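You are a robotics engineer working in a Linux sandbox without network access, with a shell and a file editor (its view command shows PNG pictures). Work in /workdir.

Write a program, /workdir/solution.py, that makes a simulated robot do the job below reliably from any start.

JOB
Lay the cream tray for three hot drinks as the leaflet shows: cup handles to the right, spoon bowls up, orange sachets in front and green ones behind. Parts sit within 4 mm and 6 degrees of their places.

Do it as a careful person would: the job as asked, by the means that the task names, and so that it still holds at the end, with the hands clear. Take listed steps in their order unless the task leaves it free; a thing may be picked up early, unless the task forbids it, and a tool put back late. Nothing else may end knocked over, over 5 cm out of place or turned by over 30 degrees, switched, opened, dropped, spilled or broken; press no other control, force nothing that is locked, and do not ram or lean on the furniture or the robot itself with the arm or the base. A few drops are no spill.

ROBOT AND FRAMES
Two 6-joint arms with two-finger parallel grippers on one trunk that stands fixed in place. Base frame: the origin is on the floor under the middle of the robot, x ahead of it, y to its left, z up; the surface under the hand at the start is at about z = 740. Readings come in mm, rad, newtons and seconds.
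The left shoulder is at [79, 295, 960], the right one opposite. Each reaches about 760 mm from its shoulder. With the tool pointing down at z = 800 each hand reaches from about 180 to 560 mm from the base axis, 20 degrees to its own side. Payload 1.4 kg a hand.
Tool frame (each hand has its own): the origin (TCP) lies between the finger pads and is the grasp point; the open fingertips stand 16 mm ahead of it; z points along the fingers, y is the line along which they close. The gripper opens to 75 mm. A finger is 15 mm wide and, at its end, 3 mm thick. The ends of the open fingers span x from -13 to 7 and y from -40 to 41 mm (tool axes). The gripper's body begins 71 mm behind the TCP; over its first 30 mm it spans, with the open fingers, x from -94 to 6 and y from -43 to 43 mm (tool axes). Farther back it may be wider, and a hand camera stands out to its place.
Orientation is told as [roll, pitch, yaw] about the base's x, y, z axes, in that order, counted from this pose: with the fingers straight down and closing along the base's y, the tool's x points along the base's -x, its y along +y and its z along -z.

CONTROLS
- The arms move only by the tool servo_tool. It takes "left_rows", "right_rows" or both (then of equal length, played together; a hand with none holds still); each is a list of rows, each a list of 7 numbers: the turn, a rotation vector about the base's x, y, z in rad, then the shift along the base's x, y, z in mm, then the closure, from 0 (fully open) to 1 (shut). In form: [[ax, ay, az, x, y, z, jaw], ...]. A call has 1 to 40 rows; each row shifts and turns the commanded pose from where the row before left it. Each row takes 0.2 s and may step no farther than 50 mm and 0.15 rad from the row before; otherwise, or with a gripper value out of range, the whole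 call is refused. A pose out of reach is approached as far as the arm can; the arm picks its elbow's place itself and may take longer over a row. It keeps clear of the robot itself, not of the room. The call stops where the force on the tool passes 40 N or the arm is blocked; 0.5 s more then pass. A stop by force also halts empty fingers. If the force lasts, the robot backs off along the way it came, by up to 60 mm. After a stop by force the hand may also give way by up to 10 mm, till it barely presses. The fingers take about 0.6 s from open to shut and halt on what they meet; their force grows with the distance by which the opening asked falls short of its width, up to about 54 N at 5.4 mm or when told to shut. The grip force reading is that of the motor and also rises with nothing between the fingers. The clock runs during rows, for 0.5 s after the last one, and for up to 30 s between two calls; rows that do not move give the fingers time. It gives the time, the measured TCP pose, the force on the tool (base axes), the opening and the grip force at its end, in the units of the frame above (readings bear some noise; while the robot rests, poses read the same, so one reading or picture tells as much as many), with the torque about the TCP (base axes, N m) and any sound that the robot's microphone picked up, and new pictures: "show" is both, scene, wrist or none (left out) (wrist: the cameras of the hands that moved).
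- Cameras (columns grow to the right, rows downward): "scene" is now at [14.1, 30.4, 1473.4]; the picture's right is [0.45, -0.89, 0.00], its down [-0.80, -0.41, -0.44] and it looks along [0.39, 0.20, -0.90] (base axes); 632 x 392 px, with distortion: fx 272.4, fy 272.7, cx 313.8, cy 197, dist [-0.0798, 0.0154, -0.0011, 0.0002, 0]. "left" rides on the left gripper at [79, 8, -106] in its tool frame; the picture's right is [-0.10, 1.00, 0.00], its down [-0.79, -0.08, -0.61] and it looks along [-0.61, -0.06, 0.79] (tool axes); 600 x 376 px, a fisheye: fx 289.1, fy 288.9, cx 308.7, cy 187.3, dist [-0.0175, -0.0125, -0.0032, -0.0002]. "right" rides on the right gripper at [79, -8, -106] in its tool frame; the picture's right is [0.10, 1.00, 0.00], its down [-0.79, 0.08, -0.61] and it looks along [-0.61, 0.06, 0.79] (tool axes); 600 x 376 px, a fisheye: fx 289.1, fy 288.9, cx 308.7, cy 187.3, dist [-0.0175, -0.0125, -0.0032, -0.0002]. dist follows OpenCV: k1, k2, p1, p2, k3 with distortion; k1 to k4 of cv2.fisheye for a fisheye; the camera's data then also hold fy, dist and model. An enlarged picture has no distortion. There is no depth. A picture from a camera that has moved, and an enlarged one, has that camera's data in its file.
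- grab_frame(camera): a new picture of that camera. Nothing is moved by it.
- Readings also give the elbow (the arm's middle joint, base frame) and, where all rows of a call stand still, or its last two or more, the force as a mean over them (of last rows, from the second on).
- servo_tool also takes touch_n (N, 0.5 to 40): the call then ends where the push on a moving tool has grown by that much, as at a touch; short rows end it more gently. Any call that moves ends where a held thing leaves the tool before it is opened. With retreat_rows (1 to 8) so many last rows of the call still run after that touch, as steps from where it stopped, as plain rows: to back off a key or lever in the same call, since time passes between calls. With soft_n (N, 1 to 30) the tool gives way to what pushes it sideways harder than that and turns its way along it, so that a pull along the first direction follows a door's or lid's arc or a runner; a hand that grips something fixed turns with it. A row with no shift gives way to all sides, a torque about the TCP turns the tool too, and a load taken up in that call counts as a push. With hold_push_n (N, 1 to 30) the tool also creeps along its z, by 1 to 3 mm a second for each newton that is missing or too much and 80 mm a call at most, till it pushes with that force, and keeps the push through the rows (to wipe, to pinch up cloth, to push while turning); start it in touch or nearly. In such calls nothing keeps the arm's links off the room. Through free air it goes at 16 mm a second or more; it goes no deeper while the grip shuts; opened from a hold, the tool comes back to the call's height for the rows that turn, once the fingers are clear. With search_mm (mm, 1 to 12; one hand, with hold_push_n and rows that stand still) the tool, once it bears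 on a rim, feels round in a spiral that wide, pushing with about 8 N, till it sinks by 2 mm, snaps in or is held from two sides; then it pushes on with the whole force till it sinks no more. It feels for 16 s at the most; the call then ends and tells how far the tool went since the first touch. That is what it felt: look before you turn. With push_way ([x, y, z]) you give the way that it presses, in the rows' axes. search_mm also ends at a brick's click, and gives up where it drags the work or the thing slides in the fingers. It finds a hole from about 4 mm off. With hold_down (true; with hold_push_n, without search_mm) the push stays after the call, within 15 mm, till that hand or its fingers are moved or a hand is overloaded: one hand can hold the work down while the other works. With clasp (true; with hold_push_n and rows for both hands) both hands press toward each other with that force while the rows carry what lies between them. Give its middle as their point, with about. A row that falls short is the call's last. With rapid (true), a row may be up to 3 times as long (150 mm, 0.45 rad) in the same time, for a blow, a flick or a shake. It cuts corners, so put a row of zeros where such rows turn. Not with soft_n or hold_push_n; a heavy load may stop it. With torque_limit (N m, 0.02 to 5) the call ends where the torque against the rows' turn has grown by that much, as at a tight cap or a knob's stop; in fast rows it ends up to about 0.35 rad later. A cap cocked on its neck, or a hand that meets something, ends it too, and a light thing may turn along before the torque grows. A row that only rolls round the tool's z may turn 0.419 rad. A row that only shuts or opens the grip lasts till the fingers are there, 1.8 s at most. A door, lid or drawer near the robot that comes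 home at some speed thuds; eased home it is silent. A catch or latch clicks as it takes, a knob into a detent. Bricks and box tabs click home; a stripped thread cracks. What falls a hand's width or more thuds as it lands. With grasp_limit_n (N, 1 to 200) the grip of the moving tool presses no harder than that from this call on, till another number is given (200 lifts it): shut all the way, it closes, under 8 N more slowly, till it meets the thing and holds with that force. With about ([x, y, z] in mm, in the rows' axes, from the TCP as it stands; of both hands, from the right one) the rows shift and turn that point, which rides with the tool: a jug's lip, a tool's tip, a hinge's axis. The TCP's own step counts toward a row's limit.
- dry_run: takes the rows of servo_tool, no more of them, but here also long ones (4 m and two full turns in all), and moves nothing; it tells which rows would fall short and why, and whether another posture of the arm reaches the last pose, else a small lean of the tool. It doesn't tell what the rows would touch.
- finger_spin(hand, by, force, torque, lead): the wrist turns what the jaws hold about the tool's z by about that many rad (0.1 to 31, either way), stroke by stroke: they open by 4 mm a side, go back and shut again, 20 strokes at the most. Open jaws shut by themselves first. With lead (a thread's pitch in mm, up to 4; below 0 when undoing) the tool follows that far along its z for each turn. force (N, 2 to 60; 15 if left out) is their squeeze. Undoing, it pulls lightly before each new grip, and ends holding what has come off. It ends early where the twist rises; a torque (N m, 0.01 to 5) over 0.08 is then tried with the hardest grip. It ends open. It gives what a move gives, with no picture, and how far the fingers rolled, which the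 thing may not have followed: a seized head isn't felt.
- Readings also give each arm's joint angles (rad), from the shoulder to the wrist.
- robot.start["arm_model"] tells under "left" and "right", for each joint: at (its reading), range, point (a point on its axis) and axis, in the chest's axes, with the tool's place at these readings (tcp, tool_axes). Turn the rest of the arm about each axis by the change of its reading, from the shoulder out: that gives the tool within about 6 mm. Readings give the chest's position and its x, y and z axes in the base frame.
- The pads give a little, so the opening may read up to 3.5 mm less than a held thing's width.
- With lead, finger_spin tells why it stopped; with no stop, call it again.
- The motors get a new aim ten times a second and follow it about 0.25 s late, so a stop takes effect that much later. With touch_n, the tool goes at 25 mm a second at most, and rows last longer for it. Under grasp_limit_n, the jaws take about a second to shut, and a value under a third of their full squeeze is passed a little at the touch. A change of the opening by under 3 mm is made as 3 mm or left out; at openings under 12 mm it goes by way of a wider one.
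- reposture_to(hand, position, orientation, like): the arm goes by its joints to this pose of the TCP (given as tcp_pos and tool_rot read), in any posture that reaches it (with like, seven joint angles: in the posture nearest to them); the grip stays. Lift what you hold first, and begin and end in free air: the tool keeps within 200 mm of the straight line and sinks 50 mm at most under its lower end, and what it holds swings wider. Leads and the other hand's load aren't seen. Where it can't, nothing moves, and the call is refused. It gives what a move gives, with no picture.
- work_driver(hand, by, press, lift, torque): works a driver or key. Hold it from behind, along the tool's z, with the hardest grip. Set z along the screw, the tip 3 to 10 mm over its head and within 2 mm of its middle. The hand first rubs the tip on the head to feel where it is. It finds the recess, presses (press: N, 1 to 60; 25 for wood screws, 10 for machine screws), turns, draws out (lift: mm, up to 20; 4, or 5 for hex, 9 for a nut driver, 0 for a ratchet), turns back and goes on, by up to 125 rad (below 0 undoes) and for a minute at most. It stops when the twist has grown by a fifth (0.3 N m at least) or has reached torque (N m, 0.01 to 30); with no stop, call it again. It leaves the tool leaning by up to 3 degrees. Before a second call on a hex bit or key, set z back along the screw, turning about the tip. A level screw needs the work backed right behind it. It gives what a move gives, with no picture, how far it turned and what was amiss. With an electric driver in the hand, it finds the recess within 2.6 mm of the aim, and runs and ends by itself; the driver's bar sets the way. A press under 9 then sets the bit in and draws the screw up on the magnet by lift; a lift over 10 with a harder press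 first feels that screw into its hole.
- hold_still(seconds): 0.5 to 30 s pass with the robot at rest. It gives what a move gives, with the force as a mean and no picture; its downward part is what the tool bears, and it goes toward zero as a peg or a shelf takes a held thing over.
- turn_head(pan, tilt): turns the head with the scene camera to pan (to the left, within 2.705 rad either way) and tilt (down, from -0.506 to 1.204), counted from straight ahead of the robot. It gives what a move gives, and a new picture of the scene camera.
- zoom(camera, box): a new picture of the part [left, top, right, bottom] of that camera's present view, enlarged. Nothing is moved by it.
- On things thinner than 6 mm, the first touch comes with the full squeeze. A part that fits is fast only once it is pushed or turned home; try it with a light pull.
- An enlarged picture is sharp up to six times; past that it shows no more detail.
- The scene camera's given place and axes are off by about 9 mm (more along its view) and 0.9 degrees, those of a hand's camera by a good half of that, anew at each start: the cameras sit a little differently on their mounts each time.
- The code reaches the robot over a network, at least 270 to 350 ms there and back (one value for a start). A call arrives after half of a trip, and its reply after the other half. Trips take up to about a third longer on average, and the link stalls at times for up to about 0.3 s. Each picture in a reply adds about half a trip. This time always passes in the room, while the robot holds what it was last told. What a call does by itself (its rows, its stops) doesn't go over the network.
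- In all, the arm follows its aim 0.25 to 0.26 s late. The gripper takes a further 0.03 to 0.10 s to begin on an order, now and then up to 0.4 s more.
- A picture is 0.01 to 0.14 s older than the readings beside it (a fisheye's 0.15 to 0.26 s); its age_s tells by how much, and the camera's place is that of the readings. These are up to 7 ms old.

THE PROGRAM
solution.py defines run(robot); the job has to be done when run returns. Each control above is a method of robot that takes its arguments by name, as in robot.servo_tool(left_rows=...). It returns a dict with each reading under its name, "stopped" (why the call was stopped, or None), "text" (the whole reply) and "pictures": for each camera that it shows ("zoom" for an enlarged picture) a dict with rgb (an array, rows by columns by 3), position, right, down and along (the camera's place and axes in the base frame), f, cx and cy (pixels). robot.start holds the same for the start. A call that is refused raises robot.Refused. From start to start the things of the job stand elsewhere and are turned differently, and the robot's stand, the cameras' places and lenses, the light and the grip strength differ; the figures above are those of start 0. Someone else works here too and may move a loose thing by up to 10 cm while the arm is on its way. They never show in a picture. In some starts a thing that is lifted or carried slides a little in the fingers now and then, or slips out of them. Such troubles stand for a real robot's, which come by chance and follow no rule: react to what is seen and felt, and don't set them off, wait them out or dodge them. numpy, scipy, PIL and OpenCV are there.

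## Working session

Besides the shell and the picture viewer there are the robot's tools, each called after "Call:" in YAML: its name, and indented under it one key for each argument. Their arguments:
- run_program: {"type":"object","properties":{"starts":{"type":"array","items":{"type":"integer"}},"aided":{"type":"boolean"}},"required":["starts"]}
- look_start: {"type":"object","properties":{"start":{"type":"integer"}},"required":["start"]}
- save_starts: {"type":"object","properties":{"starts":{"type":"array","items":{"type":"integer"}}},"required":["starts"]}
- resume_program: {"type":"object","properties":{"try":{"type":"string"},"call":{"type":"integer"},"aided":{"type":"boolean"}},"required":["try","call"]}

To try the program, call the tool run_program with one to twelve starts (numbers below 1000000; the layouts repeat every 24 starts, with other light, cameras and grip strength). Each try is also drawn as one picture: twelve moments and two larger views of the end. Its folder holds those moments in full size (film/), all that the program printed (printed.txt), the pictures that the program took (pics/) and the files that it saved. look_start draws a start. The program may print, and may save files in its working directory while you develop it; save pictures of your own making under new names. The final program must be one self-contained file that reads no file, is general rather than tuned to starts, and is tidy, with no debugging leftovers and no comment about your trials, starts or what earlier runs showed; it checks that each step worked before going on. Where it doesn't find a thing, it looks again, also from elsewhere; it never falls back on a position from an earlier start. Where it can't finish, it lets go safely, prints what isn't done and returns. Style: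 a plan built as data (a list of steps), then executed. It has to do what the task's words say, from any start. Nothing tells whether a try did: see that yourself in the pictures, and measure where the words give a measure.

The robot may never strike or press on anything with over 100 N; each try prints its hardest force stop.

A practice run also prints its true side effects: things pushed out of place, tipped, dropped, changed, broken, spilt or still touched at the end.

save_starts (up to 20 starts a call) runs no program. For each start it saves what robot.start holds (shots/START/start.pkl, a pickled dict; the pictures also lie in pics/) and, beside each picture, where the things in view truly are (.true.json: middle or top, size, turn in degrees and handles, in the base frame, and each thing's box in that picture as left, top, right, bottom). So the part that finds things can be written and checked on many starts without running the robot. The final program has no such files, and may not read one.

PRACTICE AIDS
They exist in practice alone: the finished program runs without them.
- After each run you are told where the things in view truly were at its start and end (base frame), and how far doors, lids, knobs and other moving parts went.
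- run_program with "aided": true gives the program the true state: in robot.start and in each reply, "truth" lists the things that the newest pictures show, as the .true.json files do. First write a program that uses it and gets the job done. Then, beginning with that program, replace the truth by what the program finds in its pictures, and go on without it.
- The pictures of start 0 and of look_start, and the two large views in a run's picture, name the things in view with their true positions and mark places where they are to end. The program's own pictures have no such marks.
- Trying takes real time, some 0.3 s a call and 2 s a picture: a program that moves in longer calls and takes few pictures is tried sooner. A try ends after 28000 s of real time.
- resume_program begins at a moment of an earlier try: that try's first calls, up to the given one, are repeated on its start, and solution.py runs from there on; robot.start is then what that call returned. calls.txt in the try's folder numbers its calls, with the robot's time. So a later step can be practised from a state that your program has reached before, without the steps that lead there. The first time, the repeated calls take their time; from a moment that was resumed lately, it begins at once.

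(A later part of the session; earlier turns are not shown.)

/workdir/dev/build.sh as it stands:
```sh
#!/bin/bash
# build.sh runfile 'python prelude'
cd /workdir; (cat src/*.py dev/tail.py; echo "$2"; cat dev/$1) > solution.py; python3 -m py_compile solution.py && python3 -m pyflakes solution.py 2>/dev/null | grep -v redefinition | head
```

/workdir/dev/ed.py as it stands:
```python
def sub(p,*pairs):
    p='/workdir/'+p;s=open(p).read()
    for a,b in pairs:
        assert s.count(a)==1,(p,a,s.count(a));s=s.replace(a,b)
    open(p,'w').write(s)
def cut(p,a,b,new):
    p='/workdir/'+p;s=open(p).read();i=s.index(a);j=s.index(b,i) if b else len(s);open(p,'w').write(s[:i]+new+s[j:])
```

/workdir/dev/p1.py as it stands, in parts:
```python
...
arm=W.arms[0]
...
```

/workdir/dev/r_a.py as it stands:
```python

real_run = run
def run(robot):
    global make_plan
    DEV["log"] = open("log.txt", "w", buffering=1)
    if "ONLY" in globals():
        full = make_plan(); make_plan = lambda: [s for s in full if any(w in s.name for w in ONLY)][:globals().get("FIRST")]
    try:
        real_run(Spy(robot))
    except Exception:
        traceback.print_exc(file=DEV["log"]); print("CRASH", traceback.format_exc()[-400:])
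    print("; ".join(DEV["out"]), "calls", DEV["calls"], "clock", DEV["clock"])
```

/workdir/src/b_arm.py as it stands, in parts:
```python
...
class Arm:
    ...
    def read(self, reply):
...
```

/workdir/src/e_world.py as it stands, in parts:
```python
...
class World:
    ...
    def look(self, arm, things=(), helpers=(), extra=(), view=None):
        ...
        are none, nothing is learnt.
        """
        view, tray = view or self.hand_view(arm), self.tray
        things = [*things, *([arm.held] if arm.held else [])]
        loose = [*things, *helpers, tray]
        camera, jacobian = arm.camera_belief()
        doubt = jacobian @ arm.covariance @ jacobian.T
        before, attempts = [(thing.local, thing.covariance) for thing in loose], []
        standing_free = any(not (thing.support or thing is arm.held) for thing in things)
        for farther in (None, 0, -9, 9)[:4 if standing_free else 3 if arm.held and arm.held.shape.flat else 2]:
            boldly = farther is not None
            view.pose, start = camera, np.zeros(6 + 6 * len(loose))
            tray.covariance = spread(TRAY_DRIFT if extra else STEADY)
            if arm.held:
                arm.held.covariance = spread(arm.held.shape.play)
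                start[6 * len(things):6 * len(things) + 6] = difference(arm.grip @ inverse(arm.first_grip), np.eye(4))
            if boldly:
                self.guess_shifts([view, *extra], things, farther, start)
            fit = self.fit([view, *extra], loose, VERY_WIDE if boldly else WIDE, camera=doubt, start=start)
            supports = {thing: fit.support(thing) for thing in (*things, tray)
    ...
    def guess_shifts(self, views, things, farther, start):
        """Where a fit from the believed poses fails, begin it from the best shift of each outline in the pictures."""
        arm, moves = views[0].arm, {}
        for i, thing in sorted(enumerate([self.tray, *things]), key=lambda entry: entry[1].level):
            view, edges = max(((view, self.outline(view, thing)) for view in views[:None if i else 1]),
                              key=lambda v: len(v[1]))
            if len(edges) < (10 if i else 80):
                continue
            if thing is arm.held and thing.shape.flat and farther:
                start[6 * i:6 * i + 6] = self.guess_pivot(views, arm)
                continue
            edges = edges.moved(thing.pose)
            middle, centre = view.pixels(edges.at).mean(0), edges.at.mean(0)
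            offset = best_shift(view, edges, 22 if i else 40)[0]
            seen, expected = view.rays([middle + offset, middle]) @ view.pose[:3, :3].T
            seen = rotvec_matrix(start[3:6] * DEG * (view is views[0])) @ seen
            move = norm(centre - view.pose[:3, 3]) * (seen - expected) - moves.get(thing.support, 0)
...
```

```bash
cd /workdir; ls runs/045_start217 | grep -v look; ls runs/045_start217/film; ls dev/*.py | tr '\n' ' '; cat runs/045_start217/printed.txt | cut -c1-200 | head; grep -h "turned in hand" runs/045*/log.txt | awk '$4>3' | tr '\n' ' '; grep -h "pivot" runs/045*/log.txt
```

```text
calls.txt
end.pkl
film
film.png
forces.npy
log.txt
pics
printed.txt
solution.py
survey.pkl
00_0s.png
01_73s.png
02_169s.png
03_323s.png
04_611s.png
05_846s.png
06_1167s.png
07_1593s.png
08_2174s.png
09_2540s.png
10_2966s.png
11_3365s.png
dev/armfit.py dev/base0.py dev/crop.py dev/e.py dev/ed.py dev/fake.py dev/fingercal.py dev/kin0.py dev/l0.py dev/l1.py dev/l2.py dev/l3.py dev/l4.py dev/lib.py dev/mkerrs.py dev/mm.py dev/n0.py dev/n1.py dev/n2.py dev/n3.py dev/n4.py dev/p1.py dev/pp.py dev/q1.py dev/q2.py dev/q3.py dev/r_a.py dev/r_p.py dev/r_trk.py dev/s2.py dev/shape.py dev/smoke.py dev/ss.py dev/t.py dev/t1.py dev/t10.py dev/t11.py dev/t12.py dev/t13.py dev/t14.py dev/t15.py dev/t16.py dev/t17.py dev/t18.py dev/t19.py dev/t2.py dev/t20.py dev/t21.py dev/t22.py dev/t23.py dev/t24.py dev/t25.py dev/t26.py dev/t3.py dev/t4.py dev/t5.py dev/t6.py dev/t7.py dev/t8.py dev/t9.py dev/tail.py dev/tidy.py dev/traycal.py dev/v0.py dev/v1.py dev/v10.py dev/v2.py dev/v3.py dev/v4.py dev/v5.py dev/v6.py dev/v7.py dev/v8.py dev/v9.py dev/wrap.py dev/x_geo.py dev/x_leaf.py dev/x_sur.py dev/x_trk.py dev/x_tube.py gsac 0.6/0.4; psac 0.7/0.9; osac 0.7/0.9; gsac 0.6/0.9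; gsac 2.5/2.9; psac 1.1/1.2; psac 2.7/3.1; osac 0.9/1.0; osac 0.2/1.4; hhol 1.0/0.4; sspo 0.5/2.1; sspo 2.2/2.0; sspo 0.5/1.1; sspo 2.8/2.7; sspo
  turned in hand 4.49   turned in hand 3.57   pivot [ 33.1 -14.0   0.0   5.6   0.0  40.0   0.0]
```

```bash
cd /workdir; grep -B6 -A8 "pivot" runs/045*/log.txt | cut -c1-230; python3 - <<'EOF'
import cv2,glob,numpy as np
im=cv2.imread('runs/045_start217/film.png');print(im.shape)
EOF
cat > dev/chk.py <<'EOF'
import re,sys,numpy as np
# reads "truly, at the end" lines on stdin
for line in sys.stdin:
    it=re.findall(r'([a-z ]+?) middle \[([^\]]*)\], turned (-?[\d.]+)',line.split('mm):')[-1])
    if not it: continue
    it=[(n.strip(),np.array(p.split(','),float),float(y)) for n,p,y in it]
    tr=[i for i in it if 'tray' in i[0]][0];a=np.radians(tr[2]+90);R=np.array([[np.cos(a),np.sin(a)],[-np.sin(a),np.cos(a)]])
    out=[];w=lambda d,p:(d+p/2)%p-p/2
    for n,p,y in it:
        if 'tray' in n: continue
        xy=R@(p[:2]-tr[1][:2]);y-=tr[2]+90;c=n.split()[0]
        Y={'red':128,'green':0,'blue':-128}.get(c)
        if 'saucer' in n: T=[((-61.7,Y),None,0,763.4)]
        elif 'cup' in n: T=[((-61.7,Y-12),-90,360,784)]
        elif 'holder' in n: T=[((72.3,148.7),-90,120,789)]
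        elif 'spoon' in n: T=[((91.3,148.7),-90,360,818),((62.8,132.2),150,360,818),((62.8,165.2),30,360,818)]
        elif 'sachet' in n: T=[((72.3+{'green':27,'purple':0,'orange':-27}[c],21+s),-90,360,795) for s in(35,-35)]
        else: out.append((0,0,n+str(xy)));continue
        t=min(T,key=lambda t:np.hypot(*(xy-t[0])))
        out.append((np.hypot(np.hypot(*(xy-t[0])),p[2]-t[3]),abs(w(y-t[1],t[2])) if t[2] else 0,n))
    d=max(out);r=max(out,key=lambda o:o[1]);print(len(out),'worst %.1f mm %s; %.0f deg %s'%(d[0],d[2],r[1],r[2]),'OK' if d[0]<=4 and r[1]<=6 else 'BAD')
EOF
python3 dev/chk.py <<'EOF'
cream guest tray middle [466.0, 186.0, 768.0], turned -90.0 degrees; red saucer middle [404.0, 314.0, 763.0], turned 39.0 degrees; red cup middle [406.0, 301.0, 784.0], turned -90.0 degrees; green saucer middle [404.0, 186.0, 763.0], turned -135.0 degrees; green cup middle [404.0, 175.0, 784.0], turned -91.0 degrees; blue saucer middle [404.0, 58.0, 763.0], turned -16.0 degrees; blue cup middle [405.0, 48.0, 784.0], turned -90.0 degrees; small mesh holder middle [538.0, 335.0, 789.0], turned 31.0 degrees; little spoon middle [557.0, 336.0, 818.0], turned -92.0 degrees; little spoon middle [528.0, 318.0, 818.0], turned 153.0 degrees; little spoon middle [529.0, 350.0, 818.0], turned 29.0 degrees; green sachet middle [565.0, 241.0, 795.0], turned -90.0 degrees; green sachet middle [565.0, 171.0, 795.0], turned -90.0 degrees; purple sachet middle [536.0, 242.0, 795.0], turned -90.0 degrees; purple sachet middle [539.0, 172.0, 795.0], turned -90.0 degrees; orange sachet middle [511.0, 242.0, 795.0], turned -89.0 degrees
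cream guest tray middle [470.0, 170.0, 768.0], turned -90.0 degrees; red saucer middle [408.0, 298.0, 763.0], turned 18.0 degrees; red cup middle [408.0, 285.0, 784.0], turned -90.0 degrees; green saucer middle [408.0, 170.0, 763.0], turned 170.0 degrees; green cup middle [407.0, 158.0, 784.0], turned -93.0 degrees; blue saucer middle [408.0, 42.0, 763.0], turned -85.0 degrees; blue cup middle [409.0, 30.0, 784.0], turned -91.0 degrees; small mesh holder middle [542.0, 320.0, 789.0], turned -88.0 degrees; little spoon middle [533.0, 302.0, 818.0], turned 155.0 degrees; little spoon middle [533.0, 334.0, 818.0], turned 32.0 degrees; little spoon middle [561.0, 320.0, 818.0], turned -88.0 degrees; green sachet middle [569.0, 225.0, 795.0], turned -90.0 degrees; green sachet middle [570.0, 156.0, 795.0], turned -90.0 degrees; purple sachet middle [542.0, 226.0, 795.0], turned -90.0 degrees; purple sachet middle [542.0, 156.0, 795.0], turned -90.0 degrees; orange sachet middle [514.0, 226.0, 795.0], turned -90.0 degrees
EOF
```

```text
runs/045_start220/log.txt-doubts
runs/045_start220/log.txt-  turned in hand 0.78
runs/045_start220/log.txt-L155 c963 cam[-0.0 0.2 0.1 -0.0 -0.0 0.0] sspo 0.77/56 [0.0 0.3 0.2 -0.5 0.0 0.6] tray 0.94/223
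runs/045_start220/log.txt-  lower 59.8 [-0.2  0.2 -0.7  0.0  0.1 -0.3] [-2.6 -1.4 -0.9] mine 72.7 147.5 40.6 1.6 0.0 
runs/045_start220/log.txt-  turned in hand 0.4
runs/045_start220/log.txt-  at rim [ 0.4 -0.5 -0.6  0.0  0.3 -0.1]
runs/045_start220/log.txt:  pivot [ 33.1 -14.0   0.0   5.6   0.0  40.0   0.0]
runs/045_start220/log.txt-L156!! c977 cam[0.1 -0.3 -0.0 0.0 0.0 -0.1] sspo 0.60/30 [0.2 0.3 0.3 -0.4 0.0 1.1] tray 0.86/78
runs/045_start220/log.txt-  lower 0 [-0.8 -0.3 -3.0 -0.2 -0.5  2.1] [-1.3 -0.2  2.5] mine 72.3 147.8 40.5 3.2 0.0 
runs/045_start220/log.txt-  released 24.0
runs/045_start220/log.txt-L157 c986 cam[-0.0 -0.0 -0.0 -0.0 0.0 0.0] sspo 0.72/46 [0.1 -0.1 0.0 -0.3 0.4 -0.6] tray 0.92/308
runs/045_start220/log.txt-placed spoon 0.7/2.8 mine 62.0 163.9 68.5 120.6 0.6 
runs/045_start220/log.txt-  way 1
runs/045_start220/log.txt-  way 1
runs/045_start220/log.txt-L158! c989 cam[-0.0 0.0 -0.1 0.0 0.0 -0.0] tray 0.94/161
(1000, 1280, 3)
15 worst 2.3 mm purple sachet; 3 deg little spoon OK
15 worst 1.3 mm small mesh holder; 5 deg little spoon OK
```

View /workdir/runs/045_start220/film.png

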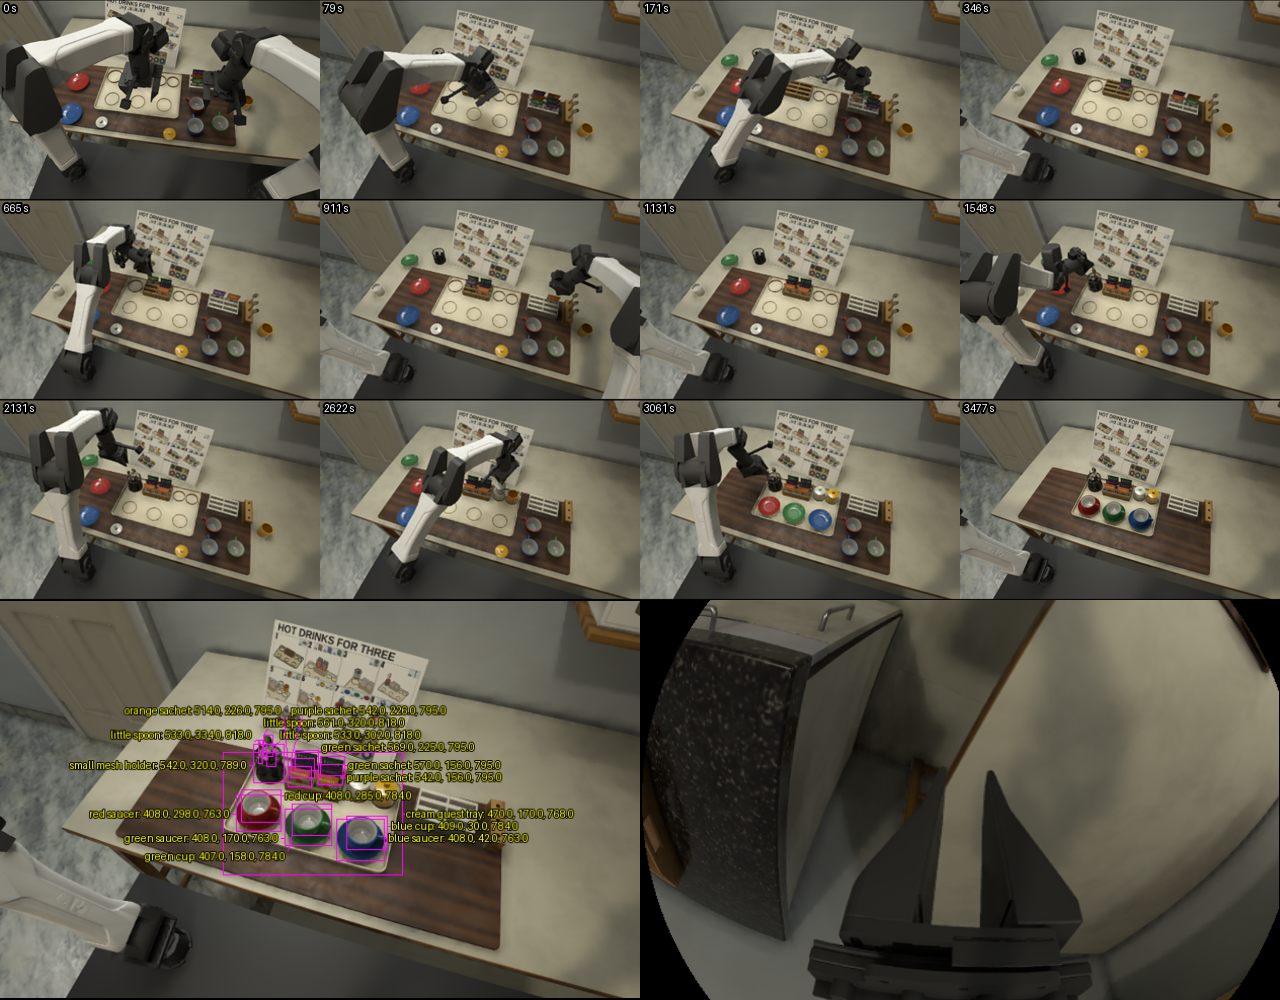

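```bash
cd /workdir; for s in 217 218 220 228 230 239; do echo == $s; grep -E "^measure" runs/045_start$s/log.txt | grep -E "spoon|holder" | tail -4 | cut -c1-100; done; grep -E "=====|route|TROUBLE|placed|FOUND|MOVED|measure.*(spoon|holder)" runs/045_start220/log.txt | awk '/holder 1/{f=1} f' | cut -c1-110 | tail -52
```

```text
== 217
measure L312 holder 0.76/391 mine 72.3 149.4 40.6 0.6 0.0 
measure L312 spoon 0.91/98 mine 90.7 149.6 68.8 -1.8 1.0 
measure L312 spoon 0.92/115 mine 62.1 132.5 69.6 -116.6 0.5 
measure L312 spoon 0.93/109 mine 63.8 164.1 69.5 120.4 2.7 
== 218
measure L243 holder 0.76/397 mine 71.8 148.7 40.5 1.6 0.0 
measure L243 spoon 0.85/98 mine 90.7 148.7 68.6 2.0 1.1 
measure L243 spoon 0.86/114 mine 63.6 134.0 69.4 -117.2 2.2 
measure L243 spoon 0.93/107 mine 60.3 165.7 68.7 121.7 0.3 
== 220
measure L308 holder 0.76/386 mine 72.7 149.7 40.8 1.5 0.0 
measure L308 spoon 0.95/116 mine 62.5 132.7 69.8 -116.1 1.0 
measure L308 spoon 0.93/115 mine 63.9 164.0 69.3 122.3 2.8 
measure L308 spoon 0.94/96 mine 91.0 150.2 69.3 2.0 0.8 
== 228
measure L291 holder 0.76/396 mine 71.9 148.6 40.6 -2.1 0.0 
measure L291 spoon 0.92/91 mine 88.1 147.9 68.7 -1.2 2.5 
measure L291 spoon 0.90/115 mine 61.5 133.1 69.4 -121.9 0.6 
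measure L291 spoon 0.88/110 mine 62.6 165.0 68.9 117.5 0.6 
== 230
measure L326 holder 0.73/381 mine 72.9 148.9 40.6 0.4 0.0 
measure L326 spoon 0.95/113 mine 61.6 131.8 69.6 -121.1 0.9 
measure L326 spoon 0.80/111 mine 63.6 164.0 68.8 120.5 1.6 
measure L326 spoon 0.90/100 mine 91.5 149.2 69.2 0.1 0.9 
== 239
measure L248 holder 0.72/395 mine 72.9 148.4 40.7 -0.0 0.0 
measure L248 spoon 0.92/98 mine 92.1 148.3 69.0 0.7 1.1 
measure L248 spoon 0.91/116 mine 63.9 133.6 69.5 -118.7 1.8 
measure L248 spoon 0.88/111 mine 63.7 164.9 68.9 119.5 0.5 
measure L193 spoon 0.94/115 mine 62.6 132.7 69.6 -115.7 0.8 
measure L193 spoon 0.88/115 mine 63.9 167.6 69.0 122.9 1.4 
measure L193 spoon 0.83/95 mine 91.1 150.3 68.9 2.4 0.3 
===== white jar 1 call 1187 clock 2393.7 cpu 218
route white jar 0.7 left True False
placed white jar 1.3/0.0 mine 75.5 -90.8 29.9 -45.2 0.0 
===== yellow jar 1 call 1234 clock 2487.0 cpu 225
route yellow jar 1.5 right True False
placed yellow jar 0.7/0.0 mine 74.6 -158.3 29.9 105.2 0.0 
===== white lid 1 call 1282 clock 2576.2 cpu 233
route white lid 1.0 left True False
placed white lid 0.9/0.0 mine 74.6 -91.5 63.5 -120.2 0.0 
===== yellow lid 1 call 1329 clock 2664.3 cpu 239
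route yellow lid 1.5 left True False
placed yellow lid 1.0/0.0 mine 75.5 -157.7 63.6 105.4 0.0 
===== blue saucer 1 call 1379 clock 2758.8 cpu 245
route blue saucer 7.7 left True False
placed blue saucer 0.4/0.0 mine -61.4 -127.8 14.8 -15.2 0.0 
===== green saucer 1 call 1426 clock 2844.7 cpu 251
route green saucer 7.7 left True False
placed green saucer 0.4/0.0 mine -61.7 0.4 14.8 -60.2 0.0 
===== red saucer 1 call 1473 clock 2931.3 cpu 258
route red saucer 8.5 left True False
placed red saucer 0.9/0.0 mine -61.0 128.5 14.8 -14.9 0.0 
measure L259 holder 0.76/398 mine 72.8 149.8 40.5 1.5 0.0 
measure L259 spoon 0.96/115 mine 62.7 132.8 69.6 -115.8 0.9 
measure L259 spoon 0.92/115 mine 64.1 167.8 69.0 122.4 1.5 
measure L259 spoon 0.91/95 mine 91.1 150.4 68.8 2.1 0.8 
===== spoon 1 call 1524 clock 3038.7 cpu 265
route spoon 6.1 left True A
placed spoon 3.6/3.2 mine 60.3 163.1 68.9 122.6 3.0 
measure L269 holder 0.74/384 mine 72.6 149.6 40.9 1.7 0.0 
measure L269 spoon 0.97/116 mine 62.5 132.6 69.9 -115.8 0.9 
measure L269 spoon 0.90/115 mine 63.9 163.6 69.0 122.6 2.5 
measure L269 spoon 0.89/97 mine 90.5 150.1 69.3 2.4 0.7 
===== red cup 1 call 1570 clock 3131.1 cpu 272
route red cup 0.0 left True False
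placed red cup 1.3/0.3 mine -61.6 126.8 35.1 -89.7 0.0 
measure L281 holder 0.76/385 mine 72.5 149.7 40.9 1.7 0.0 
measure L281 spoon 0.97/115 mine 62.5 132.6 69.8 -115.8 0.9 
measure L281 spoon 0.88/115 mine 63.7 163.8 69.1 122.8 2.7 
measure L281 spoon 0.95/95 mine 90.8 150.2 69.3 2.4 0.9 
===== green cup 1 call 1626 clock 3256.9 cpu 280
route green cup 1.2 left True False
placed green cup 0.3/2.5 mine -61.5 0.1 34.7 -92.5 0.0 
===== blue cup 1 call 1677 clock 3353.9 cpu 286
route blue cup 0.2 left True False
placed blue cup 1.2/1.6 mine -60.5 -127.9 34.4 -91.6 0.0 
measure L308 holder 0.76/386 mine 72.7 149.7 40.8 1.5 0.0 
measure L308 spoon 0.95/116 mine 62.5 132.7 69.8 -116.1 1.0 
measure L308 spoon 0.93/115 mine 63.9 164.0 69.3 122.3 2.8 
measure L308 spoon 0.94/96 mine 91.0 150.2 69.3 2.0 0.8 
```

```bash
cd /workdir; cat > dev/e.py <<'EOF'
exec(open('ed.py').read())
sub('src/e_world.py',
("""        standing_free = any(not (thing.support or thing is arm.held) for thing in things)
        for farther in (None, 0, -9, 9)[:4 if standing_free else 3 if arm.held and arm.held.shape.flat else 2]:
""","""        standing_free = any(not (thing.support or thing is arm.held) for thing in things)
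        may_pivot = extra and arm.held and arm.held.shape.flat
        for farther in (None, 0, -9, 9)[:4 if standing_free else 3 if may_pivot else 2]:
"""),
("if thing is arm.held and thing.shape.flat and farther:","if thing is arm.held and thing.shape.flat and farther and len(views) > 1:"))
EOF
cd dev; python3 e.py; python3 p1.py | tail -3; cd ..; cp -r src src_bak_1140; dev/build.sh r_a.py ''
```

```text
[] [ 1.71 -0.    7.77  0.01 17.2   0.02] 1.7634072303771973
3 [-5.  -0.   7.8  0.  26.8  0. ] 0.84 68.0
[] [ 0.81  0.    9.15  0.01 16.71  0.03] 1.6798012256622314
```

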